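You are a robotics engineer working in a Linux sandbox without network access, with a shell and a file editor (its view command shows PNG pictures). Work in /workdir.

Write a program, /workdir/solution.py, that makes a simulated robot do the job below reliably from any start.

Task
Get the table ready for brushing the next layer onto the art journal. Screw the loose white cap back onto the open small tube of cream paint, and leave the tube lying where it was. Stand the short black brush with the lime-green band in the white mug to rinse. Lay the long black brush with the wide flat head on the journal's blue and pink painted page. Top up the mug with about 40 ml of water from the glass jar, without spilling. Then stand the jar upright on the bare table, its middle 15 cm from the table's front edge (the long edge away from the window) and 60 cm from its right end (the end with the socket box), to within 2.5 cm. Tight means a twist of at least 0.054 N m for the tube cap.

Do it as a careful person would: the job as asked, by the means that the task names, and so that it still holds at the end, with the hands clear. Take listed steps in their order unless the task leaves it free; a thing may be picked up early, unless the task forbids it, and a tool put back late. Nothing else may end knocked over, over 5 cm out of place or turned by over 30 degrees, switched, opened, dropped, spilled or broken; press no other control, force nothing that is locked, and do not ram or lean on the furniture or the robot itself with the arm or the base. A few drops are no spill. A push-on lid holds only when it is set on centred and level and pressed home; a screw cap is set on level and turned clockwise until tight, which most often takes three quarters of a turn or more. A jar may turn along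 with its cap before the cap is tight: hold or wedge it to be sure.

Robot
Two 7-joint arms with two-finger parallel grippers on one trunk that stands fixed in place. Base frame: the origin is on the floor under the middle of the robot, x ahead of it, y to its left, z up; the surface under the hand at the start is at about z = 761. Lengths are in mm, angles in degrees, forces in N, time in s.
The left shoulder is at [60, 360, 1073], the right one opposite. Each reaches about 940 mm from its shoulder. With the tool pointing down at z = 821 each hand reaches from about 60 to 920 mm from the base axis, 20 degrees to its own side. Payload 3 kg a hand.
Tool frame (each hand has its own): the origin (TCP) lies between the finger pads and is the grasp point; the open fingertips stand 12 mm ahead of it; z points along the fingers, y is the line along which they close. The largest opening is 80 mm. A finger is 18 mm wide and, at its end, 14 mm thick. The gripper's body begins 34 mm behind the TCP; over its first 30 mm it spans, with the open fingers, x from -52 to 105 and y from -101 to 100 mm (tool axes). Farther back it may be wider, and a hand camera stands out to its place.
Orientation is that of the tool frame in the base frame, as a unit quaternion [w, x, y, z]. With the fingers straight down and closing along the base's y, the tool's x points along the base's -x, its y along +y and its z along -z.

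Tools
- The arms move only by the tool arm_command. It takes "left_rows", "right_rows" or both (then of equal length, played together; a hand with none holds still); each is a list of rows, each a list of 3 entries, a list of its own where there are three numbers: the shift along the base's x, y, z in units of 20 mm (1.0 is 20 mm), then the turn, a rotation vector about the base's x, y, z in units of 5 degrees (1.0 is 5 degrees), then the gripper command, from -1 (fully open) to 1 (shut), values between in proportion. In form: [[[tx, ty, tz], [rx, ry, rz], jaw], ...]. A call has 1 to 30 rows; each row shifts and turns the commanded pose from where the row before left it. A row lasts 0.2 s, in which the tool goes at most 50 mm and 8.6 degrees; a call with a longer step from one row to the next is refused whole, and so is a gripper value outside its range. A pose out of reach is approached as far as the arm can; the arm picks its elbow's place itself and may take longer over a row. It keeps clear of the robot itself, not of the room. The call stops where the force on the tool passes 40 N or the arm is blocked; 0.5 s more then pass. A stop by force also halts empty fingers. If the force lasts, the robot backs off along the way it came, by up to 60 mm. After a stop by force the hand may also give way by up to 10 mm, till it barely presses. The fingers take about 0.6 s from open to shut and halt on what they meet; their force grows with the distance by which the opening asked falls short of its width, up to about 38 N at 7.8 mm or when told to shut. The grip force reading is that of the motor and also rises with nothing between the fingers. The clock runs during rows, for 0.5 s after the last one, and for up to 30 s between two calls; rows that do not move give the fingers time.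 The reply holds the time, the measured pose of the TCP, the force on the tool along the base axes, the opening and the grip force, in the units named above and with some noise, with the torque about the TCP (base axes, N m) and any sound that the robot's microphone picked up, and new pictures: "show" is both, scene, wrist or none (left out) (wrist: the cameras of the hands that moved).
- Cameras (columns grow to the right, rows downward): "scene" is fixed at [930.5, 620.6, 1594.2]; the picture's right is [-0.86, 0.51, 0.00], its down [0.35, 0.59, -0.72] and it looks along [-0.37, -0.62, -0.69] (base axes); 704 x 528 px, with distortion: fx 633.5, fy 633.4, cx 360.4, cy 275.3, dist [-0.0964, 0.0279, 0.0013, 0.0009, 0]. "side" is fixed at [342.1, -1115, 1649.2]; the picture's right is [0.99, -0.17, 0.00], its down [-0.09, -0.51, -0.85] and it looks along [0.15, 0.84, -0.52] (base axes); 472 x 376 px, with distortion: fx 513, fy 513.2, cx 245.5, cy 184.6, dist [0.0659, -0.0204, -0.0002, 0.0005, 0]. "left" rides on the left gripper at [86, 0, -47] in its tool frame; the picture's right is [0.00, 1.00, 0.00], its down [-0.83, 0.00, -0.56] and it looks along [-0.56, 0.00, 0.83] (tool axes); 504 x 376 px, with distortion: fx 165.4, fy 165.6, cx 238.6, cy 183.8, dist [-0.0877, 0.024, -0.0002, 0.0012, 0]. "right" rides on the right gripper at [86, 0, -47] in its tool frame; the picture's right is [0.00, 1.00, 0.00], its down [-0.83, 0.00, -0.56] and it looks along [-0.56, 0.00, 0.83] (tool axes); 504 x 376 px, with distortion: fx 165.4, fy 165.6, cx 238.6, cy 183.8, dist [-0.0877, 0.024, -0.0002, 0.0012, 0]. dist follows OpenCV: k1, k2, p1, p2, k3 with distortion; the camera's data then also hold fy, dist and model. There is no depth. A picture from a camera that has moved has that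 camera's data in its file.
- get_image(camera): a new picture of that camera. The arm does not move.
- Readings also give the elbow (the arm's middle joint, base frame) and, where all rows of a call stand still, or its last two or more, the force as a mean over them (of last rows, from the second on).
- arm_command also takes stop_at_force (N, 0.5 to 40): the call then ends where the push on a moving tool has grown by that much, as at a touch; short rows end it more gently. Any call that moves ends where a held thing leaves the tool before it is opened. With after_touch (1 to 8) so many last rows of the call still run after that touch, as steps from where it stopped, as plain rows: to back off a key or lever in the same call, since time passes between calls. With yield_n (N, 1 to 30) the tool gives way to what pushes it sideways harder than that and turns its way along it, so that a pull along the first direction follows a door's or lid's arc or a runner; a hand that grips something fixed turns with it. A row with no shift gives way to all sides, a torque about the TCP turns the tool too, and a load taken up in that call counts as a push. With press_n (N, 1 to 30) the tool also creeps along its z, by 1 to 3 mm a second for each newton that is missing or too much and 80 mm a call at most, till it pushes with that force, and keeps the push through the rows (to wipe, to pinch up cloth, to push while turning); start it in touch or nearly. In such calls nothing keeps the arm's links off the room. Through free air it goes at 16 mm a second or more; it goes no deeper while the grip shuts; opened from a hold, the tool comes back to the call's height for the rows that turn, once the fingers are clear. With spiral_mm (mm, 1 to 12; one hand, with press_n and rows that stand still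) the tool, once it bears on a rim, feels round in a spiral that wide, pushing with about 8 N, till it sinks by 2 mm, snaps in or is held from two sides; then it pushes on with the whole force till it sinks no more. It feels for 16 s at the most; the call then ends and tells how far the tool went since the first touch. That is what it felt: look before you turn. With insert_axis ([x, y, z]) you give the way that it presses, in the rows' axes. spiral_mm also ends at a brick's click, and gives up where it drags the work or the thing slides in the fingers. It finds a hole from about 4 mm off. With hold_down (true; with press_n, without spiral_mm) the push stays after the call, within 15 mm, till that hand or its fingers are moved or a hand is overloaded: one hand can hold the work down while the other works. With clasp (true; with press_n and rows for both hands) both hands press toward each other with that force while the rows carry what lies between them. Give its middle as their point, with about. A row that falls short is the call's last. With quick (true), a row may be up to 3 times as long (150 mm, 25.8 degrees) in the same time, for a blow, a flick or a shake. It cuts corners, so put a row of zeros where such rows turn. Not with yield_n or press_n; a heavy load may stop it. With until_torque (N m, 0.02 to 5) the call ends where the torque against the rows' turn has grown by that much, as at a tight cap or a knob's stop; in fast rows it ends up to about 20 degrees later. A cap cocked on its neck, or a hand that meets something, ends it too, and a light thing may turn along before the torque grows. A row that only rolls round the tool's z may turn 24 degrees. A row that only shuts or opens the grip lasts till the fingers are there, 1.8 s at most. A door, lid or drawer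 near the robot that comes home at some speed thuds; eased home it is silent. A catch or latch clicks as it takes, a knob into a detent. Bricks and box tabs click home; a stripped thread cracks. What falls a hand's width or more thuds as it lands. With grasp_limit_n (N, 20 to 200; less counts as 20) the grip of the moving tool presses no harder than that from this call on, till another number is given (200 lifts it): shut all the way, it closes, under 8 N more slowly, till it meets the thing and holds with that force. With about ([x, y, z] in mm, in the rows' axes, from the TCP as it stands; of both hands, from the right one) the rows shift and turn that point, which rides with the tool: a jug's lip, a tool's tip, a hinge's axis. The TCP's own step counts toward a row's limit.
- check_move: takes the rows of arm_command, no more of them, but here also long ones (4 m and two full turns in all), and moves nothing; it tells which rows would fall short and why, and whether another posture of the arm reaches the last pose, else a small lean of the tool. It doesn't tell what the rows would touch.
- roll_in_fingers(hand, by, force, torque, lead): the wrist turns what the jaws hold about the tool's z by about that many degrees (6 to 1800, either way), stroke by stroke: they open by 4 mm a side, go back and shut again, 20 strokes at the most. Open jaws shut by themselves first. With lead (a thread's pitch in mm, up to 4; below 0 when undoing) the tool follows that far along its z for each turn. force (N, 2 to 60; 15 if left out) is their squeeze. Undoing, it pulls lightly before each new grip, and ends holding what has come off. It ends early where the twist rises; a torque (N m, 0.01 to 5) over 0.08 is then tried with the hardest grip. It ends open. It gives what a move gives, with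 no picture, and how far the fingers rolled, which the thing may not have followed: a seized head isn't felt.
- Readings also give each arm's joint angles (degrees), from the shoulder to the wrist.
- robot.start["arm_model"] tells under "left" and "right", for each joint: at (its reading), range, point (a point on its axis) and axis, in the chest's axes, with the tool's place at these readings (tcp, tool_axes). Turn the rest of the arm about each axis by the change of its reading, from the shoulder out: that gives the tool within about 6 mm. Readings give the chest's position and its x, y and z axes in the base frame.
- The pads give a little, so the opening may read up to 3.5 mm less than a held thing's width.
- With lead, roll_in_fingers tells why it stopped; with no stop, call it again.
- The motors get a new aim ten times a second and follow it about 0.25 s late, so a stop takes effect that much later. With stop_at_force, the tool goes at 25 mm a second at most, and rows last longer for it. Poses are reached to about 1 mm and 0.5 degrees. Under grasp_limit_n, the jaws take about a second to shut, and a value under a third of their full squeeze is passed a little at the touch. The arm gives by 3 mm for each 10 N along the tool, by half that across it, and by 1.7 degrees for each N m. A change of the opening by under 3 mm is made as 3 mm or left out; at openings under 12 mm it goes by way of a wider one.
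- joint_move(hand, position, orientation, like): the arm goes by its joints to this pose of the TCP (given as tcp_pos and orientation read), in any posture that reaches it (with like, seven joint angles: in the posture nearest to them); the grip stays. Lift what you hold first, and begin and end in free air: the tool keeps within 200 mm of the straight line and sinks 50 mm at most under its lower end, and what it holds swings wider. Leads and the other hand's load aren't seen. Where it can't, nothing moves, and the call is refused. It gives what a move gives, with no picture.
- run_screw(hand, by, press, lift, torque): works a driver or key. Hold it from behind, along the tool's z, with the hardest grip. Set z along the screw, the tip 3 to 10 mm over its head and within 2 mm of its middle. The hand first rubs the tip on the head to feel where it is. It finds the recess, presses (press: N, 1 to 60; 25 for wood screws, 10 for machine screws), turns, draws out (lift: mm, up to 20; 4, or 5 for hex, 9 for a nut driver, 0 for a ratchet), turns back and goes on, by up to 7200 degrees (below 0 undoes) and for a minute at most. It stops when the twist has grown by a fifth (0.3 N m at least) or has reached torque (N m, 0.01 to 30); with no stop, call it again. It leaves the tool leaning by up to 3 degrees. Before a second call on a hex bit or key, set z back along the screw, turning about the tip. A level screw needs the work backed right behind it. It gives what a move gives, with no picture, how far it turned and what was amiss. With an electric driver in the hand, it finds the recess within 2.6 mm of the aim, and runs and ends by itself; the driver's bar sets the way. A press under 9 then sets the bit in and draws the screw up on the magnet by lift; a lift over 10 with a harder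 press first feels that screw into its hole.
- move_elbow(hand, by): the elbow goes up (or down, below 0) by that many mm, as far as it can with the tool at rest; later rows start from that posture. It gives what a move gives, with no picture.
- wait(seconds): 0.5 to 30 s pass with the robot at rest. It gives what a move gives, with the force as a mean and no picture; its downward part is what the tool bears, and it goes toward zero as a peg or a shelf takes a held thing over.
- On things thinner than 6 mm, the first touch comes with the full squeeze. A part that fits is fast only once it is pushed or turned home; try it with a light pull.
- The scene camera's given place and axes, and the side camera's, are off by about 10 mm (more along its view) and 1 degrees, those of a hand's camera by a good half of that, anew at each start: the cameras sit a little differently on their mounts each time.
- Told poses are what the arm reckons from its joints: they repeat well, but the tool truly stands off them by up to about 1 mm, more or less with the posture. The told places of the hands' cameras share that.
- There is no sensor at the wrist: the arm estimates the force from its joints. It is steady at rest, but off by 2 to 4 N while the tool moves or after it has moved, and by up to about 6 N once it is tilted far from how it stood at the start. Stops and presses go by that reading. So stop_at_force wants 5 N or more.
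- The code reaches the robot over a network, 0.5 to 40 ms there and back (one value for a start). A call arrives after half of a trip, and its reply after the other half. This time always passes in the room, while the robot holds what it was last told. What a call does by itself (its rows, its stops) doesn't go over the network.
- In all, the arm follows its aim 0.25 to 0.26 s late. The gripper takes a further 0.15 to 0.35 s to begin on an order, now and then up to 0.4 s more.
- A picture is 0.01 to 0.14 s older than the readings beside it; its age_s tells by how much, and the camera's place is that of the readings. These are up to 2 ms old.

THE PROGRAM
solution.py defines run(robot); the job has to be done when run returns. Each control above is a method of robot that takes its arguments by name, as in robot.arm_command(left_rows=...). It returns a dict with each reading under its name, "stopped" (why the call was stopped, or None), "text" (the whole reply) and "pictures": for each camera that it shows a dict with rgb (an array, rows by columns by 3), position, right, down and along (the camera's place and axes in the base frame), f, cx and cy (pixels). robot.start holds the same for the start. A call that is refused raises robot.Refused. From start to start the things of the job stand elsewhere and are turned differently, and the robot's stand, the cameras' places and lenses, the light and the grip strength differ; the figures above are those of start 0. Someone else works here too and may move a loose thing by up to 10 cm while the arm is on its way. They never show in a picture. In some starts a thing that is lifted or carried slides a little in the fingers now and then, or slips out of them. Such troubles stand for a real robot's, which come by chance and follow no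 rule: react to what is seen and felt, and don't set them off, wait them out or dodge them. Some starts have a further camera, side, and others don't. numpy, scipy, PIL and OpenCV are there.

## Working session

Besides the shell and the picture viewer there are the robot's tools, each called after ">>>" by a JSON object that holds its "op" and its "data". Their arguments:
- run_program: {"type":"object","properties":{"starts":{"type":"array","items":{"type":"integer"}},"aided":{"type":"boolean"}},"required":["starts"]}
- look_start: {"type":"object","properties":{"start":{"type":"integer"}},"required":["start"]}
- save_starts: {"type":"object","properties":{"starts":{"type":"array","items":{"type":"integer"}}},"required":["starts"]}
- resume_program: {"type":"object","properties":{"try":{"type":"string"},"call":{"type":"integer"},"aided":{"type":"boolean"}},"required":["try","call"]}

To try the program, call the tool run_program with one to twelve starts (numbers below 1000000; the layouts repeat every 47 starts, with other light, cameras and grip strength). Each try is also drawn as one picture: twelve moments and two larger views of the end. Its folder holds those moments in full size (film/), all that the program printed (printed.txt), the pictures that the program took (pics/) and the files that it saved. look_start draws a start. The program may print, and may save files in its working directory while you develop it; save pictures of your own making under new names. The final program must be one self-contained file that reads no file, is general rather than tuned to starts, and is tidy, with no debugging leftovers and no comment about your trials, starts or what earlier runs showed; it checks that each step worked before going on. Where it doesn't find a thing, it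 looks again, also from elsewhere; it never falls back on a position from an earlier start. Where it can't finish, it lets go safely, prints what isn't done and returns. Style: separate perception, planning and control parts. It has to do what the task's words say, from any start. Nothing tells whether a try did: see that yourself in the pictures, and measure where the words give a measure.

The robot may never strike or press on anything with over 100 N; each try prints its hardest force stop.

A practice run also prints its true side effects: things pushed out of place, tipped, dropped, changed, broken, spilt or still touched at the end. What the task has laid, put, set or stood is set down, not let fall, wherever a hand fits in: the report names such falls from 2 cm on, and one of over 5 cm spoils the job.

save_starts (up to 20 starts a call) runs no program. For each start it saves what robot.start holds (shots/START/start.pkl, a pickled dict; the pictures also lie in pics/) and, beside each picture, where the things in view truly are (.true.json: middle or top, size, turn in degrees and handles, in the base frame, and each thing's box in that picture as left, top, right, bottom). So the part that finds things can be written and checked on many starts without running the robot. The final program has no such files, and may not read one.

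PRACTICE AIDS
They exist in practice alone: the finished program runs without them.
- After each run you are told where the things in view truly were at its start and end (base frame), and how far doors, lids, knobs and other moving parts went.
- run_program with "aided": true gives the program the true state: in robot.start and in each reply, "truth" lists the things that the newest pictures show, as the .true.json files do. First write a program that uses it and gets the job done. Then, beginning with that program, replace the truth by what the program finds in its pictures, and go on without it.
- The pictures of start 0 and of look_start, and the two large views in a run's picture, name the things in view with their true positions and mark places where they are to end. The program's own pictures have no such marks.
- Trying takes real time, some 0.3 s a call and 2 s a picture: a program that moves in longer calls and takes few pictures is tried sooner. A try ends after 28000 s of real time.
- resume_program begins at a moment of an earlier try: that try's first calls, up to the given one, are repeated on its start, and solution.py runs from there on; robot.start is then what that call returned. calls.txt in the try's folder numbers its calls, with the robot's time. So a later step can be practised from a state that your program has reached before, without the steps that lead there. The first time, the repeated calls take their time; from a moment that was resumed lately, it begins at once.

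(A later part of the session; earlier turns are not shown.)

>>> {"op": "run_program", "data": {"starts": [70,71,72,73,74,75,76,77,78,79,80,94], "aided": true}}

```text
start 70: the program ran to its end; ended at 59 s after 44 calls; force stops 0; side effects: none; picture: runs/036_start70/film.png
truly, at the start (base frame, mm): small cream paint tube middle [430.0, 180.0, 772.0], turned -90.0 degrees; lime-banded brush middle [667.0, 20.0, 766.0], turned -3.0 degrees; rinsing mug middle [875.0, -94.0, 810.0], turned 121.0 degrees; wide flat brush middle [597.0, -141.0, 767.0], turned 0.0 degrees; art journal middle [667.0, 122.0, 766.0], turned -89.0 degrees; water jar middle [767.0, -226.0, 825.0], turned -109.0 degrees; table front top [345.0, 100.0, 760.0], turned -90.0 degrees; heat tool switch middle [736.0, -371.0, 816.0], slid to 0.0 (shut 0.0, open 12.0); heat tool middle [742.0, -371.0, 786.0], turned 2.0 degrees; pink grid ruler middle [524.0, 229.0, 762.0], turned -91.0 degrees; wide flat brush bristles middle [712.0, -142.0, 766.0], turned to 0.1 degrees (shut -45.0, open 45.0); clip lever middle [670.0, 201.0, 777.0], turned to -1.5 degrees (shut -31.0, open 30.0); ribbon offcut middle [573.0, 371.0, 762.0], its own corners [[555.0, 388.0, 762.0], [579.0, 349.0, 762.0], [591.0, 355.0, 762.0], [568.0, 393.0, 762.0]], 100% lying open; bulldog clip middle [669.0, 210.0, 769.0], turned -89.0 degrees; large pink paint tube middle [682.0, 287.0, 774.0], turned -82.0 degrees; painted page middle [667.0, 122.0, 771.0], turned to -0.0 degrees (shut 0.0, open 180.0)
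truly, at the end (base frame, mm): small cream paint tube middle [430.0, 180.0, 772.0], turned -90.0 degrees; lime-banded brush middle [667.0, 20.0, 766.0], turned -3.0 degrees; rinsing mug middle [875.0, -94.0, 810.0], turned 121.0 degrees; wide flat brush middle [597.0, -141.0, 767.0], turned 0.0 degrees; art journal middle [667.0, 122.0, 766.0], turned -89.0 degrees; water jar middle [767.0, -226.0, 825.0], turned -109.0 degrees; table front top [345.0, 100.0, 760.0], turned -90.0 degrees; heat tool switch middle [736.0, -371.0, 816.0], slid to 0.0 (shut 0.0, open 12.0); heat tool middle [742.0, -371.0, 786.0], turned 2.0 degrees; wide flat brush bristles middle [712.0, -142.0, 766.0], turned to 0.1 degrees (shut -45.0, open 45.0); red paint dab middle [663.0, -71.0, 765.0], slid to -0.0 (shut 0.0, open 1.0); sponge middle [1040.0, -170.0, 776.0]; pink paint dab middle [636.0, -71.0, 765.0], slid to -0.0 (shut 0.0, open 1.0); paint palette middle [659.0, -56.0, 762.0], turned -92.0 degrees; peach paint dab middle [615.0, -68.0, 765.0], slid to -0.0 (shut 0.0, open 1.0); lime-banded brush bristles middle [753.0, 15.0, 765.0], turned to 0.1 degrees (shut -45.0, open 45.0)
truly, parts that move: heat tool switch slides from 0 (shut) to 12 (open) mm: 0 at the start, 0 to 0 on the way, 0 at the end; wide flat brush bristles turns from -45 (shut) to 45 (open) degrees: 0.1 at the start, 0.1 to 0.1 on the way, 0.1 at the end; clip lever turns from -31 (shut) to 30 (open) degrees: -1.5 at the start, -1.5 to -1.5 on the way, -1.5 at the end; painted page turns from 0 (shut) to 180 (open) degrees: -0 at the start, -0 to -0 on the way, -0 at the end; cream paint dab slides from 0 (shut) to 1 (open) mm: -0 at the start, -0 to -0 on the way, -0 at the end; peach paint dab slides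 from 0 (shut) to 1 (open) mm: -0 at the start, -0 to -0 on the way, -0 at the end; pink paint dab slides from 0 (shut) to 1 (open) mm: -0 at the start, -0 to -0 on the way, -0 at the end; lime-banded brush bristles turns from -45 (shut) to 45 (open) degrees: 0.1 at the start, 0.1 to 0.1 on the way, 0.1 at the end
Traceback (most recent call last):
  File "solution.py", line 813, in take_in
    things[name], score = best_fit(views, name, spots_on_table(views, name, self.WORK_AREA, page, 8), page)
                          ~~~~~~~~^^^^^^^^^^^^^^^^^^^^^^^^^^^^^^^^^^^^^^^^^^^^^^^^^^^^^^^^^^^^^^^^^^^^^^^^^
  File "solution.py", line 2265, in g
    if t is not None: print('  dbg',sys._getframe(1).f_code.co_name,name,*t)
                      ~~~~~^^^^^^^^^^^^^^^^^^^^^^^^^^^^^^^^^^^^^^^^^^^^^^^^^
  File "solution.py", line 2258, in print
    if not (a and 'dbg' in str(a[0])) or 'owed' in str(a[0]) or 'moved' in a: builtins.print(*a,**k)
                                                                ^^^^^^^^^^^^
ValueError: The truth value of an array with more than one element is ambiguous. Use a.any() or a.all()
cpu 8

start 71: the program ran to its end; ended at 60 s after 44 calls; force stops 0; side effects: none; picture: runs/036_start71/film.png
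truly, at the start (base frame, mm): small cream paint tube middle [480.0, 130.0, 772.0], turned -90.0 degrees; lime-banded brush middle [688.0, -21.0, 766.0], turned 1.0 degrees; rinsing mug middle [904.0, -30.0, 810.0], turned 26.0 degrees; wide flat brush middle [872.0, -252.0, 767.0], turned 173.0 degrees; art journal middle [717.0, 72.0, 766.0], turned -89.0 degrees; water jar middle [879.0, -167.0, 825.0], turned 172.0 degrees; table front top [395.0, 50.0, 760.0], turned -90.0 degrees; heat tool switch middle [786.0, -421.0, 816.0], slid to 0.0 (shut 0.0, open 12.0); cream paint dab middle [639.0, -112.0, 765.0], slid to -0.0 (shut 0.0, open 1.0); pink grid ruler middle [574.0, 179.0, 762.0], turned -91.0 degrees; clip lever middle [720.0, 151.0, 777.0], turned to -1.5 degrees (shut -31.0, open 30.0); peach paint dab middle [665.0, -118.0, 765.0], slid to -0.0 (shut 0.0, open 1.0); wide flat brush bristles middle [758.0, -238.0, 766.0], turned to 0.1 degrees (shut -45.0, open 45.0); pink paint dab middle [686.0, -121.0, 765.0], slid to -0.0 (shut 0.0, open 1.0); large pink paint tube middle [732.0, 237.0, 774.0], turned -82.0 degrees; bulldog clip middle [719.0, 160.0, 769.0], turned -89.0 degrees
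truly, at the end (base frame, mm): small cream paint tube middle [480.0, 130.0, 772.0], turned -90.0 degrees; lime-banded brush middle [688.0, -21.0, 766.0], turned 1.0 degrees; rinsing mug middle [904.0, -30.0, 810.0], turned 26.0 degrees; wide flat brush middle [872.0, -252.0, 767.0], turned 173.0 degrees; art journal middle [717.0, 72.0, 766.0], turned -89.0 degrees; water jar middle [879.0, -167.0, 825.0], turned 172.0 degrees; table front top [395.0, 50.0, 760.0], turned -90.0 degrees; wide flat brush bristles middle [758.0, -238.0, 766.0], turned to 0.1 degrees (shut -45.0, open 45.0); heat tool switch middle [786.0, -421.0, 816.0], slid to 0.0 (shut 0.0, open 12.0); heat tool middle [792.0, -420.0, 786.0], turned 2.0 degrees; red paint dab middle [713.0, -121.0, 765.0], slid to -0.0 (shut 0.0, open 1.0); pink paint dab middle [686.0, -121.0, 765.0], slid to -0.0 (shut 0.0, open 1.0); paint palette middle [709.0, -106.0, 762.0], turned -92.0 degrees; peach paint dab middle [665.0, -118.0, 765.0], slid to -0.0 (shut 0.0, open 1.0); cream paint dab middle [639.0, -112.0, 765.0], slid to -0.0 (shut 0.0, open 1.0); lime-banded brush bristles middle [775.0, -19.0, 765.0], turned to 0.1 degrees (shut -45.0, open 45.0)
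truly, parts that move: heat tool switch slides from 0 (shut) to 12 (open) mm: 0 at the start, 0 to 0 on the way, 0 at the end; cream paint dab slides from 0 (shut) to 1 (open) mm: -0 at the start, -0 to -0 on the way, -0 at the end; clip lever turns from -31 (shut) to 30 (open) degrees: -1.5 at the start, -1.5 to -1.5 on the way, -1.5 at the end; peach paint dab slides from 0 (shut) to 1 (open) mm: -0 at the start, -0 to -0 on the way, -0 at the end; wide flat brush bristles turns from -45 (shut) to 45 (open) degrees: 0.1 at the start, 0.1 to 0.1 on the way, 0.1 at the end; pink paint dab slides from 0 (shut) to 1 (open) mm: -0 at the start, -0 to -0 on the way, -0 at the end; painted page turns from 0 (shut) to 180 (open) degrees: -0 at the start, -0 to -0 on the way, -0 at the end; lime-banded brush bristles turns from -45 (shut) to 45 (open) degrees: 0.1 at the start, 0.1 to 0.1 on the way, 0.1 at the end
Traceback (most recent call last):
  File "solution.py", line 813, in take_in
    things[name], score = best_fit(views, name, spots_on_table(views, name, self.WORK_AREA, page, 8), page)
                          ~~~~~~~~^^^^^^^^^^^^^^^^^^^^^^^^^^^^^^^^^^^^^^^^^^^^^^^^^^^^^^^^^^^^^^^^^^^^^^^^^
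  File "solution.py", line 2265, in g
    if t is not None: print('  dbg',sys._getframe(1).f_code.co_name,name,*t)
                      ~~~~~^^^^^^^^^^^^^^^^^^^^^^^^^^^^^^^^^^^^^^^^^^^^^^^^^
  File "solution.py", line 2258, in print
    if not (a and 'dbg' in str(a[0])) or 'owed' in str(a[0]) or 'moved' in a: builtins.print(*a,**k)
                                                                ^^^^^^^^^^^^
ValueError: The truth value of an array with more than one element is ambiguous. Use a.any() or a.all()
cpu 7

start 72: the program ran to its end; ended at 59 s after 44 calls; force stops 0; side effects: none; picture: runs/036_start72/film.png
truly, at the start (base frame, mm): small cream paint tube middle [430.0, 180.0, 772.0], turned -90.0 degrees; lime-banded brush middle [638.0, 29.0, 766.0], turned 1.0 degrees; rinsing mug middle [883.0, 24.0, 810.0], turned -63.0 degrees; wide flat brush middle [854.0, -195.0, 767.0], turned 105.0 degrees; art journal middle [667.0, 122.0, 766.0], turned -89.0 degrees; water jar middle [945.0, -138.0, 825.0], turned 85.0 degrees; table front top [345.0, 100.0, 760.0], turned -90.0 degrees; large pink paint tube middle [682.0, 287.0, 774.0], turned -82.0 degrees; clip lever middle [670.0, 201.0, 777.0], turned to -1.5 degrees (shut -31.0, open 30.0); large peach paint tube middle [686.0, 340.0, 774.0], turned -90.0 degrees; ribbon offcut middle [573.0, 371.0, 762.0], its own corners [[555.0, 388.0, 762.0], [579.0, 349.0, 762.0], [591.0, 355.0, 762.0], [568.0, 393.0, 762.0]], 100% lying open; bulldog clip middle [669.0, 210.0, 769.0], turned -89.0 degrees; pink grid ruler middle [524.0, 229.0, 762.0], turned -91.0 degrees; tube cap middle [743.0, 258.0, 779.0], turned 100.0 degrees; nozzle cap middle [774.0, 300.0, 783.0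], turned -82.0 degrees; heat tool switch middle [736.0, -371.0, 816.0], slid to 0.0 (shut 0.0, open 12.0)
truly, at the end (base frame, mm): small cream paint tube middle [430.0, 180.0, 772.0], turned -90.0 degrees; lime-banded brush middle [638.0, 29.0, 766.0], turned 1.0 degrees; rinsing mug middle [883.0, 24.0, 810.0], turned -63.0 degrees; wide flat brush middle [854.0, -195.0, 767.0], turned 105.0 degrees; art journal middle [667.0, 122.0, 766.0], turned -89.0 degrees; water jar middle [945.0, -138.0, 825.0], turned 85.0 degrees; table front top [345.0, 100.0, 760.0], turned -90.0 degrees; heat tool switch middle [736.0, -371.0, 816.0], slid to 0.0 (shut 0.0, open 12.0); heat tool middle [742.0, -371.0, 786.0], turned 2.0 degrees; wide flat brush bristles middle [823.0, -84.0, 766.0], turned to 0.1 degrees (shut -45.0, open 45.0); red paint dab middle [663.0, -71.0, 765.0], slid to -0.0 (shut 0.0, open 1.0); sponge middle [1040.0, -170.0, 776.0]; pink paint dab middle [636.0, -71.0, 765.0], slid to -0.0 (shut 0.0, open 1.0); paint palette middle [659.0, -56.0, 762.0], turned -92.0 degrees; peach paint dab middle [615.0, -68.0, 765.0], slid to -0.0 (shut 0.0, open 1.0); cream paint dab middle [589.0, -62.0, 765.0], slid to -0.0 (shut 0.0, open 1.0)
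truly, parts that move: clip lever turns from -31 (shut) to 30 (open) degrees: -1.5 at the start, -1.5 to -1.5 on the way, -1.5 at the end; heat tool switch slides from 0 (shut) to 12 (open) mm: 0 at the start, 0 to 0 on the way, 0 at the end; painted page turns from 0 (shut) to 180 (open) degrees: -0 at the start, -0 to -0 on the way, -0 at the end; cream paint dab slides from 0 (shut) to 1 (open) mm: -0 at the start, -0 to -0 on the way, -0 at the end; lime-banded brush bristles turns from -45 (shut) to 45 (open) degrees: 0.1 at the start, 0.1 to 0.1 on the way, 0.1 at the end; peach paint dab slides from 0 (shut) to 1 (open) mm: -0 at the start, -0 to -0 on the way, -0 at the end; pink paint dab slides from 0 (shut) to 1 (open) mm: -0 at the start, -0 to -0 on the way, -0 at the end; red paint dab slides from 0 (shut) to 1 (open) mm: -0 at the start, -0 to -0 on the way, -0 at the end
Traceback (most recent call last):
  File "solution.py", line 813, in take_in
    things[name], score = best_fit(views, name, spots_on_table(views, name, self.WORK_AREA, page, 8), page)
                          ~~~~~~~~^^^^^^^^^^^^^^^^^^^^^^^^^^^^^^^^^^^^^^^^^^^^^^^^^^^^^^^^^^^^^^^^^^^^^^^^^
  File "solution.py", line 2265, in g
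    if t is not None: print('  dbg',sys._getframe(1).f_code.co_name,name,*t)
                      ~~~~~^^^^^^^^^^^^^^^^^^^^^^^^^^^^^^^^^^^^^^^^^^^^^^^^^
  File "solution.py", line 2258, in print
    if not (a and 'dbg' in str(a[0])) or 'owed' in str(a[0]) or 'moved' in a: builtins.print(*a,**k)
                                                                ^^^^^^^^^^^^
ValueError: The truth value of an array with more than one element is ambiguous. Use a.any() or a.all()
cpu 8

start 73: the program ran to its end; ended at 59 s after 44 calls; force stops 0; side effects: none; picture: runs/036_start73/film.png
truly, at the start (base frame, mm): small cream paint tube middle [480.0, 80.0, 772.0], turned -90.0 degrees; lime-banded brush middle [632.0, -76.0, 766.0], turned 1.0 degrees; rinsing mug middle [909.0, -123.0, 810.0], turned 11.0 degrees; wide flat brush middle [925.0, -353.0, 767.0], turned -171.0 degrees; art journal middle [717.0, 22.0, 766.0], turned -89.0 degrees; water jar middle [730.0, -318.0, 825.0], turned -71.0 degrees; table front top [395.0, 0.0, 760.0], turned -90.0 degrees; pink grid ruler middle [574.0, 129.0, 762.0], turned -91.0 degrees; clip lever middle [720.0, 101.0, 777.0], turned to -1.5 degrees (shut -31.0, open 30.0); bulldog clip middle [719.0, 110.0, 769.0], turned -89.0 degrees; ribbon offcut middle [623.0, 271.0, 762.0], its own corners [[605.0, 288.0, 762.0], [628.0, 250.0, 762.0], [641.0, 255.0, 762.0], [618.0, 293.0, 762.0]], 100% lying open; large pink paint tube middle [732.0, 187.0, 774.0], turned -82.0 degrees; painted page middle [717.0, 23.0, 771.0], turned to -0.0 degrees (shut 0.0, open 180.0); large peach paint tube middle [736.0, 240.0, 774.0], turned -90.0 degrees; tube cap middle [450.0, -60.0, 769.0], turned -90.0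 degrees; tube cap middle [793.0, 158.0, 779.0], turned 100.0 degrees
truly, at the end (base frame, mm): small cream paint tube middle [480.0, 80.0, 772.0], turned -90.0 degrees; lime-banded brush middle [632.0, -76.0, 766.0], turned 1.0 degrees; rinsing mug middle [909.0, -123.0, 810.0], turned 11.0 degrees; wide flat brush middle [925.0, -353.0, 767.0], turned -171.0 degrees; art journal middle [717.0, 22.0, 766.0], turned -89.0 degrees; water jar middle [730.0, -318.0, 825.0], turned -71.0 degrees; table front top [395.0, 0.0, 760.0], turned -90.0 degrees; wide flat brush bristles middle [812.0, -370.0, 766.0], turned to 0.1 degrees (shut -45.0, open 45.0); red paint dab middle [713.0, -171.0, 765.0], slid to -0.0 (shut 0.0, open 1.0); paint palette middle [709.0, -156.0, 762.0], turned -92.0 degrees; pink paint dab middle [686.0, -171.0, 765.0], slid to -0.0 (shut 0.0, open 1.0); heat tool switch middle [786.0, -471.0, 816.0], slid to 0.0 (shut 0.0, open 12.0); peach paint dab middle [665.0, -168.0, 765.0], slid to -0.0 (shut 0.0, open 1.0); heat tool middle [792.0, -470.0, 786.0], turned 2.0 degrees; cream paint dab middle [639.0, -162.0, 765.0], slid to -0.0 (shut 0.0, open 1.0); lime-banded brush bristles middle [718.0, -75.0, 765.0], turned to 0.1 degrees (shut -45.0, open 45.0)
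truly, parts that move: clip lever turns from -31 (shut) to 30 (open) degrees: -1.5 at the start, -1.5 to -1.5 on the way, -1.5 at the end; painted page turns from 0 (shut) to 180 (open) degrees: -0 at the start, -0 to -0 on the way, -0 at the end; cream paint dab slides from 0 (shut) to 1 (open) mm: -0 at the start, -0 to -0 on the way, -0 at the end; peach paint dab slides from 0 (shut) to 1 (open) mm: -0 at the start, -0 to -0 on the way, -0 at the end; pink paint dab slides from 0 (shut) to 1 (open) mm: -0 at the start, -0 to -0 on the way, -0 at the end; red paint dab slides from 0 (shut) to 1 (open) mm: -0 at the start, -0 to -0 on the way, -0 at the end; lime-banded brush bristles turns from -45 (shut) to 45 (open) degrees: 0.1 at the start, 0.1 to 0.1 on the way, 0.1 at the end; heat tool switch slides from 0 (shut) to 12 (open) mm: 0 at the start, 0 to 0 on the way, 0 at the end
Traceback (most recent call last):
  File "solution.py", line 813, in take_in
    things[name], score = best_fit(views, name, spots_on_table(views, name, self.WORK_AREA, page, 8), page)
                          ~~~~~~~~^^^^^^^^^^^^^^^^^^^^^^^^^^^^^^^^^^^^^^^^^^^^^^^^^^^^^^^^^^^^^^^^^^^^^^^^^
  File "solution.py", line 2265, in g
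    if t is not None: print('  dbg',sys._getframe(1).f_code.co_name,name,*t)
                      ~~~~~^^^^^^^^^^^^^^^^^^^^^^^^^^^^^^^^^^^^^^^^^^^^^^^^^
  File "solution.py", line 2258, in print
    if not (a and 'dbg' in str(a[0])) or 'owed' in str(a[0]) or 'moved' in a: builtins.print(*a,**k)
                                                                ^^^^^^^^^^^^
ValueError: The truth value of an array with more than one element is ambiguous. Use a.any() or a.all()
cpu 7

start 74: the program ran to its end; ended at 60 s after 44 calls; force stops 0; side effects: none; picture: runs/036_start74/film.png
truly, at the start (base frame, mm): small cream paint tube middle [430.0, 180.0, 772.0], turned -90.0 degrees; lime-banded brush middle [638.0, 29.0, 766.0], turned 1.0 degrees; rinsing mug middle [868.0, 25.0, 810.0], turned -109.0 degrees; wide flat brush middle [597.0, -141.0, 767.0], turned 0.0 degrees; art journal middle [667.0, 122.0, 766.0], turned -89.0 degrees; water jar middle [924.0, -115.0, 825.0], turned 126.0 degrees; table front top [345.0, 100.0, 760.0], turned -90.0 degrees; heat tool switch middle [736.0, -371.0, 816.0], slid to 0.0 (shut 0.0, open 12.0); wide flat brush bristles middle [712.0, -142.0, 766.0], turned to 0.1 degrees (shut -45.0, open 45.0); pink paint dab middle [636.0, -71.0, 765.0], slid to -0.0 (shut 0.0, open 1.0); peach paint dab middle [615.0, -68.0, 765.0], slid to -0.0 (shut 0.0, open 1.0); red paint dab middle [663.0, -71.0, 765.0], slid to -0.0 (shut 0.0, open 1.0); cream paint dab middle [589.0, -62.0, 765.0], slid to -0.0 (shut 0.0, open 1.0); paint palette middle [659.0, -56.0, 762.0], turned -92.0 degrees; clip lever middle [670.0, 201.0, 777.0], turned to -1.5 degrees (shut -31.0, open 30.0); heat tool middle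 [742.0, -371.0, 786.0], turned 2.0 degrees
truly, at the end (base frame, mm): small cream paint tube middle [430.0, 180.0, 772.0], turned -90.0 degrees; lime-banded brush middle [638.0, 29.0, 766.0], turned 1.0 degrees; rinsing mug middle [868.0, 25.0, 810.0], turned -109.0 degrees; wide flat brush middle [597.0, -141.0, 767.0], turned 0.0 degrees; art journal middle [667.0, 122.0, 766.0], turned -89.0 degrees; water jar middle [924.0, -115.0, 825.0], turned 126.0 degrees; table front top [345.0, 100.0, 760.0], turned -90.0 degrees; heat tool switch middle [736.0, -371.0, 816.0], slid to 0.0 (shut 0.0, open 12.0); heat tool middle [742.0, -371.0, 786.0], turned 2.0 degrees; wide flat brush bristles middle [712.0, -142.0, 766.0], turned to 0.1 degrees (shut -45.0, open 45.0); red paint dab middle [663.0, -71.0, 765.0], slid to -0.0 (shut 0.0, open 1.0); sponge middle [1040.0, -170.0, 776.0]; pink paint dab middle [636.0, -71.0, 765.0], slid to -0.0 (shut 0.0, open 1.0); paint palette middle [659.0, -56.0, 762.0], turned -92.0 degrees; peach paint dab middle [615.0, -68.0, 765.0], slid to -0.0 (shut 0.0, open 1.0); cream paint dab middle [589.0, -62.0, 765.0], slid to -0.0 (shut 0.0, open 1.0)
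truly, parts that move: heat tool switch slides from 0 (shut) to 12 (open) mm: 0 at the start, 0 to 0 on the way, 0 at the end; wide flat brush bristles turns from -45 (shut) to 45 (open) degrees: 0.1 at the start, 0.1 to 0.1 on the way, 0.1 at the end; pink paint dab slides from 0 (shut) to 1 (open) mm: -0 at the start, -0 to -0 on the way, -0 at the end; peach paint dab slides from 0 (shut) to 1 (open) mm: -0 at the start, -0 to -0 on the way, -0 at the end; red paint dab slides from 0 (shut) to 1 (open) mm: -0 at the start, -0 to -0 on the way, -0 at the end; cream paint dab slides from 0 (shut) to 1 (open) mm: -0 at the start, -0 to -0 on the way, -0 at the end; clip lever turns from -31 (shut) to 30 (open) degrees: -1.5 at the start, -1.5 to -1.5 on the way, -1.5 at the end; painted page turns from 0 (shut) to 180 (open) degrees: -0 at the start, -0 to -0 on the way, -0 at the end
Traceback (most recent call last):
  File "solution.py", line 813, in take_in
    things[name], score = best_fit(views, name, spots_on_table(views, name, self.WORK_AREA, page, 8), page)
                          ~~~~~~~~^^^^^^^^^^^^^^^^^^^^^^^^^^^^^^^^^^^^^^^^^^^^^^^^^^^^^^^^^^^^^^^^^^^^^^^^^
  File "solution.py", line 2265, in g
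    if t is not None: print('  dbg',sys._getframe(1).f_code.co_name,name,*t)
                      ~~~~~^^^^^^^^^^^^^^^^^^^^^^^^^^^^^^^^^^^^^^^^^^^^^^^^^
  File "solution.py", line 2258, in print
    if not (a and 'dbg' in str(a[0])) or 'owed' in str(a[0]) or 'moved' in a: builtins.print(*a,**k)
                                                                ^^^^^^^^^^^^
ValueError: The truth value of an array with more than one element is ambiguous. Use a.any() or a.all()
cpu 7

start 75: the program ran to its end; ended at 61 s after 44 calls; force stops 0; side effects: none; picture: runs/036_start75/film.png
truly, at the start (base frame, mm): small cream paint tube middle [480.0, 80.0, 772.0], turned -90.0 degrees; lime-banded brush middle [688.0, -71.0, 766.0], turned 1.0 degrees; rinsing mug middle [883.0, -95.0, 810.0], turned -100.0 degrees; wide flat brush middle [798.0, -279.0, 767.0], turned -3.0 degrees; art journal middle [717.0, 22.0, 766.0], turned -89.0 degrees; water jar middle [867.0, -190.0, 825.0], turned -112.0 degrees; table front top [395.0, 0.0, 760.0], turned -90.0 degrees; cream paint dab middle [639.0, -162.0, 765.0], slid to -0.0 (shut 0.0, open 1.0); peach paint dab middle [665.0, -168.0, 765.0], slid to -0.0 (shut 0.0, open 1.0); pink paint dab middle [686.0, -171.0, 765.0], slid to -0.0 (shut 0.0, open 1.0); pink grid ruler middle [574.0, 129.0, 762.0], turned -91.0 degrees; tube cap middle [450.0, -60.0, 769.0], turned -90.0 degrees; ribbon offcut middle [623.0, 271.0, 762.0], its own corners [[605.0, 288.0, 762.0], [628.0, 250.0, 762.0], [641.0, 255.0, 762.0], [618.0, 293.0, 762.0]], 100% lying open; red paint dab middle [713.0, -171.0, 765.0], slid to -0.0 (shut 0.0, open 1.0); paint palette middle [709.0, -156.0, 762.0], turned -92.0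 degrees
truly, at the end (base frame, mm): small cream paint tube middle [480.0, 80.0, 772.0], turned -90.0 degrees; lime-banded brush middle [688.0, -71.0, 766.0], turned 1.0 degrees; rinsing mug middle [883.0, -95.0, 810.0], turned -100.0 degrees; wide flat brush middle [798.0, -279.0, 767.0], turned -3.0 degrees; art journal middle [717.0, 22.0, 766.0], turned -89.0 degrees; water jar middle [867.0, -190.0, 825.0], turned -112.0 degrees; table front top [395.0, 0.0, 760.0], turned -90.0 degrees; wide flat brush bristles middle [913.0, -286.0, 766.0], turned to 0.1 degrees (shut -45.0, open 45.0); red paint dab middle [713.0, -171.0, 765.0], slid to -0.0 (shut 0.0, open 1.0); paint palette middle [709.0, -156.0, 762.0], turned -92.0 degrees; pink paint dab middle [686.0, -171.0, 765.0], slid to -0.0 (shut 0.0, open 1.0); heat tool switch middle [786.0, -471.0, 816.0], slid to 0.0 (shut 0.0, open 12.0); peach paint dab middle [665.0, -168.0, 765.0], slid to -0.0 (shut 0.0, open 1.0); heat tool middle [792.0, -470.0, 786.0], turned 2.0 degrees; cream paint dab middle [639.0, -162.0, 765.0], slid to -0.0 (shut 0.0, open 1.0); lime-banded brush bristles middle [775.0, -69.0, 765.0], turned to 0.1 degrees (shut -45.0, open 45.0)
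truly, parts that move: cream paint dab slides from 0 (shut) to 1 (open) mm: -0 at the start, -0 to -0 on the way, -0 at the end; peach paint dab slides from 0 (shut) to 1 (open) mm: -0 at the start, -0 to -0 on the way, -0 at the end; pink paint dab slides from 0 (shut) to 1 (open) mm: -0 at the start, -0 to -0 on the way, -0 at the end; red paint dab slides from 0 (shut) to 1 (open) mm: -0 at the start, -0 to -0 on the way, -0 at the end; clip lever turns from -31 (shut) to 30 (open) degrees: -1.5 at the start, -1.5 to -1.5 on the way, -1.5 at the end; painted page turns from 0 (shut) to 180 (open) degrees: -0 at the start, -0 to -0 on the way, -0 at the end; heat tool switch slides from 0 (shut) to 12 (open) mm: 0 at the start, 0 to 0 on the way, 0 at the end; wide flat brush bristles turns from -45 (shut) to 45 (open) degrees: 0.1 at the start, 0.1 to 0.1 on the way, 0.1 at the end
Traceback (most recent call last):
  File "solution.py", line 813, in take_in
    things[name], score = best_fit(views, name, spots_on_table(views, name, self.WORK_AREA, page, 8), page)
                          ~~~~~~~~^^^^^^^^^^^^^^^^^^^^^^^^^^^^^^^^^^^^^^^^^^^^^^^^^^^^^^^^^^^^^^^^^^^^^^^^^
  File "solution.py", line 2265, in g
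    if t is not None: print('  dbg',sys._getframe(1).f_code.co_name,name,*t)
                      ~~~~~^^^^^^^^^^^^^^^^^^^^^^^^^^^^^^^^^^^^^^^^^^^^^^^^^
  File "solution.py", line 2258, in print
    if not (a and 'dbg' in str(a[0])) or 'owed' in str(a[0]) or 'moved' in a: builtins.print(*a,**k)
                                                                ^^^^^^^^^^^^
ValueError: The truth value of an array with more than one element is ambiguous. Use a.any() or a.all()
cpu 8

start 76: the program ran to its end; ended at 61 s after 44 calls; force stops 0; side effects: none; picture: runs/036_start76/film.png
truly, at the start (base frame, mm): small cream paint tube middle [430.0, 130.0, 772.0], turned -90.0 degrees; lime-banded brush middle [588.0, -36.0, 766.0], turned 8.0 degrees; rinsing mug middle [833.0, -45.0, 810.0], turned -100.0 degrees; wide flat brush middle [751.0, -223.0, 767.0], turned 5.0 degrees; art journal middle [667.0, 72.0, 766.0], turned -89.0 degrees; water jar middle [817.0, -140.0, 825.0], turned -112.0 degrees; table front top [345.0, 50.0, 760.0], turned -90.0 degrees; cream paint dab middle [589.0, -112.0, 765.0], slid to -0.0 (shut 0.0, open 1.0); peach paint dab middle [615.0, -118.0, 765.0], slid to -0.0 (shut 0.0, open 1.0); pink grid ruler middle [524.0, 179.0, 762.0], turned -91.0 degrees; pink paint dab middle [636.0, -121.0, 765.0], slid to -0.0 (shut 0.0, open 1.0); red paint dab middle [663.0, -121.0, 765.0], slid to -0.0 (shut 0.0, open 1.0); paint palette middle [659.0, -106.0, 762.0], turned -92.0 degrees; clip lever middle [670.0, 151.0, 777.0], turned to -1.5 degrees (shut -31.0, open 30.0); heat tool switch middle [736.0, -421.0, 816.0], slid to 0.0 (shut 0.0, open 12.0); tube cap middle [400.0, -10.0, 769.0], turned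 -90.0 degrees
truly, at the end (base frame, mm): small cream paint tube middle [430.0, 130.0, 772.0], turned -90.0 degrees; lime-banded brush middle [588.0, -36.0, 766.0], turned 8.0 degrees; rinsing mug middle [833.0, -45.0, 810.0], turned -100.0 degrees; wide flat brush middle [751.0, -223.0, 767.0], turned 5.0 degrees; art journal middle [667.0, 72.0, 766.0], turned -89.0 degrees; water jar middle [817.0, -140.0, 825.0], turned -112.0 degrees; table front top [345.0, 50.0, 760.0], turned -90.0 degrees; wide flat brush bristles middle [865.0, -213.0, 766.0], turned to 0.1 degrees (shut -45.0, open 45.0); heat tool switch middle [736.0, -421.0, 816.0], slid to 0.0 (shut 0.0, open 12.0); heat tool middle [742.0, -420.0, 786.0], turned 2.0 degrees; red paint dab middle [663.0, -121.0, 765.0], slid to -0.0 (shut 0.0, open 1.0); paint palette middle [659.0, -106.0, 762.0], turned -92.0 degrees; pink paint dab middle [636.0, -121.0, 765.0], slid to -0.0 (shut 0.0, open 1.0); sponge middle [1040.0, -220.0, 776.0]; peach paint dab middle [615.0, -118.0, 765.0], slid to -0.0 (shut 0.0, open 1.0); cream paint dab middle [589.0, -112.0, 765.0], slid to -0.0 (shut 0.0, open 1.0)
truly, parts that move: cream paint dab slides from 0 (shut) to 1 (open) mm: -0 at the start, -0 to -0 on the way, -0 at the end; peach paint dab slides from 0 (shut) to 1 (open) mm: -0 at the start, -0 to -0 on the way, -0 at the end; pink paint dab slides from 0 (shut) to 1 (open) mm: -0 at the start, -0 to -0 on the way, -0 at the end; red paint dab slides from 0 (shut) to 1 (open) mm: -0 at the start, -0 to -0 on the way, -0 at the end; clip lever turns from -31 (shut) to 30 (open) degrees: -1.5 at the start, -1.5 to -1.5 on the way, -1.5 at the end; heat tool switch slides from 0 (shut) to 12 (open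) mm: 0 at the start, 0 to 0 on the way, 0 at the end; painted page turns from 0 (shut) to 180 (open) degrees: -0 at the start, -0 to -0 on the way, -0 at the end; lime-banded brush bristles turns from -45 (shut) to 45 (open) degrees: 0.1 at the start, 0.1 to 0.1 on the way, 0.1 at the end
Traceback (most recent call last):
  File "solution.py", line 813, in take_in
    things[name], score = best_fit(views, name, spots_on_table(views, name, self.WORK_AREA, page, 8), page)
                          ~~~~~~~~^^^^^^^^^^^^^^^^^^^^^^^^^^^^^^^^^^^^^^^^^^^^^^^^^^^^^^^^^^^^^^^^^^^^^^^^^
  File "solution.py", line 2265, in g
    if t is not None: print('  dbg',sys._getframe(1).f_code.co_name,name,*t)
                      ~~~~~^^^^^^^^^^^^^^^^^^^^^^^^^^^^^^^^^^^^^^^^^^^^^^^^^
  File "solution.py", line 2258, in print
    if not (a and 'dbg' in str(a[0])) or 'owed' in str(a[0]) or 'moved' in a: builtins.print(*a,**k)
                                                                ^^^^^^^^^^^^
ValueError: The truth value of an array with more than one element is ambiguous. Use a.any() or a.all()
cpu 9

start 77: the program ran to its end; ended at 59 s after 44 calls; force stops 0; side effects: none; picture: runs/036_start77/film.png
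truly, at the start (base frame, mm): small cream paint tube middle [430.0, 380.0, 772.0], turned -90.0 degrees; lime-banded brush middle [942.0, 188.0, 766.0], turned 94.0 degrees; rinsing mug middle [686.0, 20.0, 810.0], turned 90.0 degrees; wide flat brush middle [615.0, -53.0, 767.0], turned 1.0 degrees; art journal middle [667.0, 322.0, 766.0], turned -89.0 degrees; water jar middle [823.0, -12.0, 825.0], turned 162.0 degrees; table front top [345.0, 300.0, 760.0], turned -90.0 degrees; heat tool switch middle [736.0, -171.0, 816.0], slid to 0.0 (shut 0.0, open 12.0); clip lever middle [670.0, 401.0, 777.0], turned to -1.5 degrees (shut -31.0, open 30.0); pink grid ruler middle [524.0, 429.0, 762.0], turned -91.0 degrees; painted page middle [667.0, 323.0, 771.0], turned to -0.0 degrees (shut 0.0, open 180.0); bulldog clip middle [669.0, 410.0, 769.0], turned -89.0 degrees; heat tool middle [742.0, -170.0, 786.0], turned 2.0 degrees; wide flat brush bristles middle [730.0, -51.0, 766.0], turned to 0.1 degrees (shut -45.0, open 45.0); large pink paint tube middle [682.0, 487.0, 774.0], turned -82.0 degrees; tube cap middle [400.0, 240.0, 769.0], turned -90.0 degrees
truly, at the end (base frame, mm): small cream paint tube middle [430.0, 380.0, 772.0], turned -90.0 degrees; lime-banded brush middle [942.0, 188.0, 766.0], turned 94.0 degrees; rinsing mug middle [686.0, 20.0, 810.0], turned 90.0 degrees; wide flat brush middle [615.0, -53.0, 767.0], turned 1.0 degrees; art journal middle [667.0, 322.0, 766.0], turned -89.0 degrees; water jar middle [823.0, -12.0, 825.0], turned 162.0 degrees; table front top [345.0, 300.0, 760.0], turned -90.0 degrees; heat tool switch middle [736.0, -171.0, 816.0], slid to 0.0 (shut 0.0, open 12.0); heat tool middle [742.0, -170.0, 786.0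], turned 2.0 degrees; heat tool plug middle [830.0, -475.0, 808.0], turned -90.0 degrees; heat tool cord middle [654.0, -366.0, 768.0]; paint rag middle [977.0, -368.0, 770.0], its own corners [[996.0, -356.0, 761.0], [1071.0, -405.0, 761.0], [928.0, -472.0, 762.0], [892.0, -292.0, 761.0]], 60% lying open; wide flat brush bristles middle [730.0, -51.0, 766.0], turned to 0.1 degrees (shut -45.0, open 45.0); pink grid ruler middle [524.0, 429.0, 762.0], turned -91.0 degrees; ribbon offcut middle [573.0, 571.0, 762.0], its own corners [[555.0, 588.0, 762.0], [578.0, 550.0, 762.0], [591.0, 555.0, 762.0], [568.0, 593.0, 762.0]], 100% lying open; sponge middle [1040.0, 30.0, 776.0]
truly, parts that move: heat tool switch slides from 0 (shut) to 12 (open) mm: 0 at the start, 0 to 0 on the way, 0 at the end; clip lever turns from -31 (shut) to 30 (open) degrees: -1.5 at the start, -31 to -1.5 on the way, -1.5 at the end; painted page turns from 0 (shut) to 180 (open) degrees: -0 at the start, -0 to -0 on the way, -0 at the end; wide flat brush bristles turns from -45 (shut) to 45 (open) degrees: 0.1 at the start, 0.1 to 0.1 on the way, 0.1 at the end; cream paint dab slides from 0 (shut) to 1 (open) mm: -0 at the start, -0 to -0 on the way, -0 at the end; peach paint dab slides from 0 (shut) to 1 (open) mm: -0 at the start, -0 to -0 on the way, -0 at the end; pink paint dab slides from 0 (shut) to 1 (open) mm: -0 at the start, -0 to -0 on the way, -0 at the end; red paint dab slides from 0 (shut) to 1 (open) mm: -0 at the start, -0 to -0 on the way, -0 at the end
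Traceback (most recent call last):
  File "solution.py", line 813, in take_in
    things[name], score = best_fit(views, name, spots_on_table(views, name, self.WORK_AREA, page, 8), page)
                          ~~~~~~~~^^^^^^^^^^^^^^^^^^^^^^^^^^^^^^^^^^^^^^^^^^^^^^^^^^^^^^^^^^^^^^^^^^^^^^^^^
  File "solution.py", line 2265, in g
    if t is not None: print('  dbg',sys._getframe(1).f_code.co_name,name,*t)
                      ~~~~~^^^^^^^^^^^^^^^^^^^^^^^^^^^^^^^^^^^^^^^^^^^^^^^^^
  File "solution.py", line 2258, in print
    if not (a and 'dbg' in str(a[0])) or 'owed' in str(a[0]) or 'moved' in a: builtins.print(*a,**k)
                                                                ^^^^^^^^^^^^
ValueError: The truth value of an array with more than one element is ambiguous. Use a.any() or a.all()
cpu 8

start 78: the program ran to its end; ended at 60 s after 44 calls; force stops 0; side effects: none; picture: runs/036_start78/film.png
truly, at the start (base frame, mm): small cream paint tube middle [480.0, 130.0, 772.0], turned -90.0 degrees; lime-banded brush middle [688.0, -21.0, 766.0], turned 1.0 degrees; rinsing mug middle [955.0, -148.0, 810.0], turned 47.0 degrees; wide flat brush middle [647.0, -191.0, 767.0], turned 0.0 degrees; art journal middle [717.0, 72.0, 766.0], turned -89.0 degrees; water jar middle [696.0, -280.0, 825.0], turned 158.0 degrees; table front top [395.0, 50.0, 760.0], turned -90.0 degrees; cream paint dab middle [639.0, -112.0, 765.0], slid to -0.0 (shut 0.0, open 1.0); peach paint dab middle [665.0, -118.0, 765.0], slid to -0.0 (shut 0.0, open 1.0); pink grid ruler middle [574.0, 179.0, 762.0], turned -91.0 degrees; tube cap middle [450.0, -10.0, 769.0], turned -90.0 degrees; pink paint dab middle [686.0, -121.0, 765.0], slid to -0.0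 (shut 0.0, open 1.0); ribbon offcut middle [623.0, 321.0, 762.0], its own corners [[605.0, 338.0, 762.0], [629.0, 299.0, 762.0], [641.0, 304.0, 762.0], [618.0, 343.0, 762.0]], 100% lying open
truly, at the end (base frame, mm): small cream paint tube middle [480.0, 130.0, 772.0], turned -90.0 degrees; lime-banded brush middle [688.0, -21.0, 766.0], turned 1.0 degrees; rinsing mug middle [955.0, -148.0, 810.0], turned 47.0 degrees; wide flat brush middle [647.0, -191.0, 767.0], turned 0.0 degrees; art journal middle [717.0, 72.0, 766.0], turned -89.0 degrees; water jar middle [696.0, -280.0, 825.0], turned 158.0 degrees; table front top [395.0, 50.0, 760.0], turned -90.0 degrees; heat tool switch middle [786.0, -421.0, 816.0], slid to 0.0 (shut 0.0, open 12.0); wide flat brush bristles middle [762.0, -192.0, 766.0], turned to 0.1 degrees (shut -45.0, open 45.0); heat tool middle [792.0, -421.0, 786.0], turned 2.0 degrees; red paint dab middle [713.0, -121.0, 765.0], slid to -0.0 (shut 0.0, open 1.0); pink paint dab middle [686.0, -121.0, 765.0], slid to -0.0 (shut 0.0, open 1.0); paint palette middle [709.0, -106.0, 762.0], turned -92.0 degrees; peach paint dab middle [665.0, -118.0, 765.0], slid to -0.0 (shut 0.0, open 1.0); cream paint dab middle [639.0, -112.0, 765.0], slid to -0.0 (shut 0.0, open 1.0); lime-banded brush bristles middle [775.0, -19.0, 765.0], turned to 0.1 degrees (shut -45.0, open 45.0)
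truly, parts that move: cream paint dab slides from 0 (shut) to 1 (open) mm: -0 at the start, -0 to -0 on the way, -0 at the end; peach paint dab slides from 0 (shut) to 1 (open) mm: -0 at the start, -0 to -0 on the way, -0 at the end; pink paint dab slides from 0 (shut) to 1 (open) mm: -0 at the start, -0 to -0 on the way, -0 at the end; clip lever turns from -31 (shut) to 30 (open) degrees: -1.5 at the start, -1.5 to -1.5 on the way, -1.5 at the end; painted page turns from 0 (shut) to 180 (open) degrees: -0 at the start, -0 to -0 on the way, -0 at the end; lime-banded brush bristles turns from -45 (shut) to 45 (open) degrees: 0.1 at the start, 0.1 to 0.1 on the way, 0.1 at the end; red paint dab slides from 0 (shut) to 1 (open) mm: -0 at the start, -0 to -0 on the way, -0 at the end; wide flat brush bristles turns from -45 (shut) to 45 (open) degrees: 0.1 at the start, 0.1 to 0.1 on the way, 0.1 at the end
Traceback (most recent call last):
  File "solution.py", line 813, in take_in
    things[name], score = best_fit(views, name, spots_on_table(views, name, self.WORK_AREA, page, 8), page)
                          ~~~~~~~~^^^^^^^^^^^^^^^^^^^^^^^^^^^^^^^^^^^^^^^^^^^^^^^^^^^^^^^^^^^^^^^^^^^^^^^^^
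  File "solution.py", line 2265, in g
    if t is not None: print('  dbg',sys._getframe(1).f_code.co_name,name,*t)
                      ~~~~~^^^^^^^^^^^^^^^^^^^^^^^^^^^^^^^^^^^^^^^^^^^^^^^^^
  File "solution.py", line 2258, in print
    if not (a and 'dbg' in str(a[0])) or 'owed' in str(a[0]) or 'moved' in a: builtins.print(*a,**k)
                                                                ^^^^^^^^^^^^
ValueError: The truth value of an array with more than one element is ambiguous. Use a.any() or a.all()
cpu 7

start 79: the program ran to its end; ended at 60 s after 44 calls; force stops 0; side effects: none; picture: runs/036_start79/film.png
truly, at the start (base frame, mm): small cream paint tube middle [430.0, 180.0, 772.0], turned -90.0 degrees; lime-banded brush middle [638.0, 29.0, 766.0], turned 1.0 degrees; rinsing mug middle [833.0, 5.0, 810.0], turned -100.0 degrees; wide flat brush middle [714.0, -220.0, 767.0], turned -10.0 degrees; art journal middle [667.0, 122.0, 766.0], turned -89.0 degrees; water jar middle [912.0, -210.0, 825.0], turned -139.0 degrees; table front top [345.0, 100.0, 760.0], turned -90.0 degrees; heat tool switch middle [736.0, -371.0, 816.0], slid to 0.0 (shut 0.0, open 12.0); pink paint dab middle [636.0, -71.0, 765.0], slid to -0.0 (shut 0.0, open 1.0); red paint dab middle [663.0, -71.0, 765.0], slid to -0.0 (shut 0.0, open 1.0); pink grid ruler middle [524.0, 229.0, 762.0], turned -91.0 degrees; peach paint dab middle [615.0, -68.0, 765.0], slid to -0.0 (shut 0.0, open 1.0); heat tool middle [742.0, -371.0, 786.0], turned 2.0 degrees; cream paint dab middle [589.0, -62.0, 765.0], slid to -0.0 (shut 0.0, open 1.0); paint palette middle [659.0, -56.0, 762.0], turned -92.0 degrees; clip lever middle [670.0, 201.0, 777.0],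 turned to -1.5 degrees (shut -31.0, open 30.0)
truly, at the end (base frame, mm): small cream paint tube middle [430.0, 180.0, 772.0], turned -90.0 degrees; lime-banded brush middle [638.0, 29.0, 766.0], turned 1.0 degrees; rinsing mug middle [833.0, 5.0, 810.0], turned -100.0 degrees; wide flat brush middle [714.0, -220.0, 767.0], turned -10.0 degrees; art journal middle [667.0, 122.0, 766.0], turned -89.0 degrees; water jar middle [912.0, -210.0, 825.0], turned -139.0 degrees; table front top [345.0, 100.0, 760.0], turned -90.0 degrees; heat tool switch middle [736.0, -371.0, 816.0], slid to 0.0 (shut 0.0, open 12.0); wide flat brush bristles middle [827.0, -240.0, 766.0], turned to 0.1 degrees (shut -45.0, open 45.0); heat tool middle [742.0, -371.0, 786.0], turned 2.0 degrees; red paint dab middle [663.0, -71.0, 765.0], slid to -0.0 (shut 0.0, open 1.0); sponge middle [1040.0, -170.0, 776.0]; pink paint dab middle [636.0, -71.0, 765.0], slid to -0.0 (shut 0.0, open 1.0); paint palette middle [659.0, -56.0, 762.0], turned -92.0 degrees; peach paint dab middle [615.0, -68.0, 765.0], slid to -0.0 (shut 0.0, open 1.0); cream paint dab middle [589.0, -62.0, 765.0], slid to -0.0 (shut 0.0, open 1.0)
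truly, parts that move: heat tool switch slides from 0 (shut) to 12 (open) mm: 0 at the start, 0 to 0 on the way, 0 at the end; pink paint dab slides from 0 (shut) to 1 (open) mm: -0 at the start, -0 to -0 on the way, -0 at the end; red paint dab slides from 0 (shut) to 1 (open) mm: -0 at the start, -0 to -0 on the way, -0 at the end; peach paint dab slides from 0 (shut) to 1 (open) mm: -0 at the start, -0 to -0 on the way, -0 at the end; cream paint dab slides from 0 (shut) to 1 (open) mm: -0 at the start, -0 to -0 on the way, -0 at the end; clip lever turns from -31 (shut) to 30 (open) degrees: -1.5 at the start, -1.5 to -1.5 on the way, -1.5 at the end; painted page turns from 0 (shut) to 180 (open) degrees: -0 at the start, -0 to -0 on the way, -0 at the end; lime-banded brush bristles turns from -45 (shut) to 45 (open) degrees: 0.1 at the start, 0.1 to 0.1 on the way, 0.1 at the end
Traceback (most recent call last):
  File "solution.py", line 813, in take_in
    things[name], score = best_fit(views, name, spots_on_table(views, name, self.WORK_AREA, page, 8), page)
                          ~~~~~~~~^^^^^^^^^^^^^^^^^^^^^^^^^^^^^^^^^^^^^^^^^^^^^^^^^^^^^^^^^^^^^^^^^^^^^^^^^
  File "solution.py", line 2265, in g
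    if t is not None: print('  dbg',sys._getframe(1).f_code.co_name,name,*t)
                      ~~~~~^^^^^^^^^^^^^^^^^^^^^^^^^^^^^^^^^^^^^^^^^^^^^^^^^
  File "solution.py", line 2258, in print
    if not (a and 'dbg' in str(a[0])) or 'owed' in str(a[0]) or 'moved' in a: builtins.print(*a,**k)
                                                                ^^^^^^^^^^^^
ValueError: The truth value of an array with more than one element is ambiguous. Use a.any() or a.all()
cpu 9

start 80: the program ran to its end; ended at 58 s after 44 calls; force stops 0; side effects: none; picture: runs/036_start80/film.png
truly, at the start (base frame, mm): small cream paint tube middle [480.0, 130.0, 772.0], turned -90.0 degrees; lime-banded brush middle [688.0, -21.0, 766.0], turned 1.0 degrees; rinsing mug middle [883.0, -45.0, 810.0], turned -100.0 degrees; wide flat brush middle [830.0, -265.0, 767.0], turned -151.0 degrees; art journal middle [717.0, 72.0, 766.0], turned -89.0 degrees; water jar middle [867.0, -140.0, 825.0], turned -112.0 degrees; table front top [395.0, 50.0, 760.0], turned -90.0 degrees; pink grid ruler middle [574.0, 179.0, 762.0], turned -91.0 degrees; wide flat brush bristles middle [730.0, -321.0, 766.0], turned to 0.1 degrees (shut -45.0, open 45.0); ribbon offcut middle [623.0, 321.0, 762.0], its own corners [[605.0, 338.0, 762.0], [629.0, 299.0, 762.0], [641.0, 304.0, 762.0], [618.0, 343.0, 762.0]], 100% lying open; heat tool switch middle [786.0, -421.0, 816.0], slid to 0.0 (shut 0.0, open 12.0); tube cap middle [450.0, -10.0, 769.0], turned -90.0 degrees; clip lever middle [720.0, 151.0, 777.0], turned to -1.5 degrees (shut -31.0, open 30.0); cream paint dab middle [639.0, -112.0, 765.0], slid to -0.0 (shut 0.0, open 1.0); peach paint dab middle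 [665.0, -118.0, 765.0], slid to -0.0 (shut 0.0, open 1.0); bulldog clip middle [719.0, 160.0, 769.0], turned -89.0 degrees
truly, at the end (base frame, mm): small cream paint tube middle [480.0, 130.0, 772.0], turned -90.0 degrees; lime-banded brush middle [688.0, -21.0, 766.0], turned 1.0 degrees; rinsing mug middle [883.0, -45.0, 810.0], turned -100.0 degrees; wide flat brush middle [830.0, -265.0, 767.0], turned -151.0 degrees; art journal middle [717.0, 72.0, 766.0], turned -89.0 degrees; water jar middle [867.0, -140.0, 825.0], turned -112.0 degrees; table front top [395.0, 50.0, 760.0], turned -90.0 degrees; heat tool switch middle [786.0, -421.0, 816.0], slid to 0.0 (shut 0.0, open 12.0); wide flat brush bristles middle [730.0, -321.0, 766.0], turned to 0.1 degrees (shut -45.0, open 45.0); heat tool middle [792.0, -421.0, 786.0], turned 2.0 degrees; red paint dab middle [713.0, -121.0, 765.0], slid to -0.0 (shut 0.0, open 1.0); pink paint dab middle [686.0, -121.0, 765.0], slid to -0.0 (shut 0.0, open 1.0); paint palette middle [709.0, -106.0, 762.0], turned -92.0 degrees; peach paint dab middle [665.0, -118.0, 765.0], slid to -0.0 (shut 0.0, open 1.0); cream paint dab middle [639.0, -112.0, 765.0], slid to -0.0 (shut 0.0, open 1.0); lime-banded brush bristles middle [775.0, -19.0, 765.0], turned to 0.1 degrees (shut -45.0, open 45.0)
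truly, parts that move: wide flat brush bristles turns from -45 (shut) to 45 (open) degrees: 0.1 at the start, 0.1 to 0.1 on the way, 0.1 at the end; heat tool switch slides from 0 (shut) to 12 (open) mm: 0 at the start, 0 to 0 on the way, 0 at the end; clip lever turns from -31 (shut) to 30 (open) degrees: -1.5 at the start, -1.5 to -1.5 on the way, -1.5 at the end; cream paint dab slides from 0 (shut) to 1 (open) mm: -0 at the start, -0 to -0 on the way, -0 at the end; peach paint dab slides from 0 (shut) to 1 (open) mm: -0 at the start, -0 to -0 on the way, -0 at the end; painted page turns from 0 (shut) to 180 (open) degrees: -0 at the start, -0 to -0 on the way, -0 at the end; lime-banded brush bristles turns from -45 (shut) to 45 (open) degrees: 0.1 at the start, 0.1 to 0.1 on the way, 0.1 at the end; pink paint dab slides from 0 (shut) to 1 (open) mm: -0 at the start, -0 to -0 on the way, -0 at the end
Traceback (most recent call last):
  File "solution.py", line 813, in take_in
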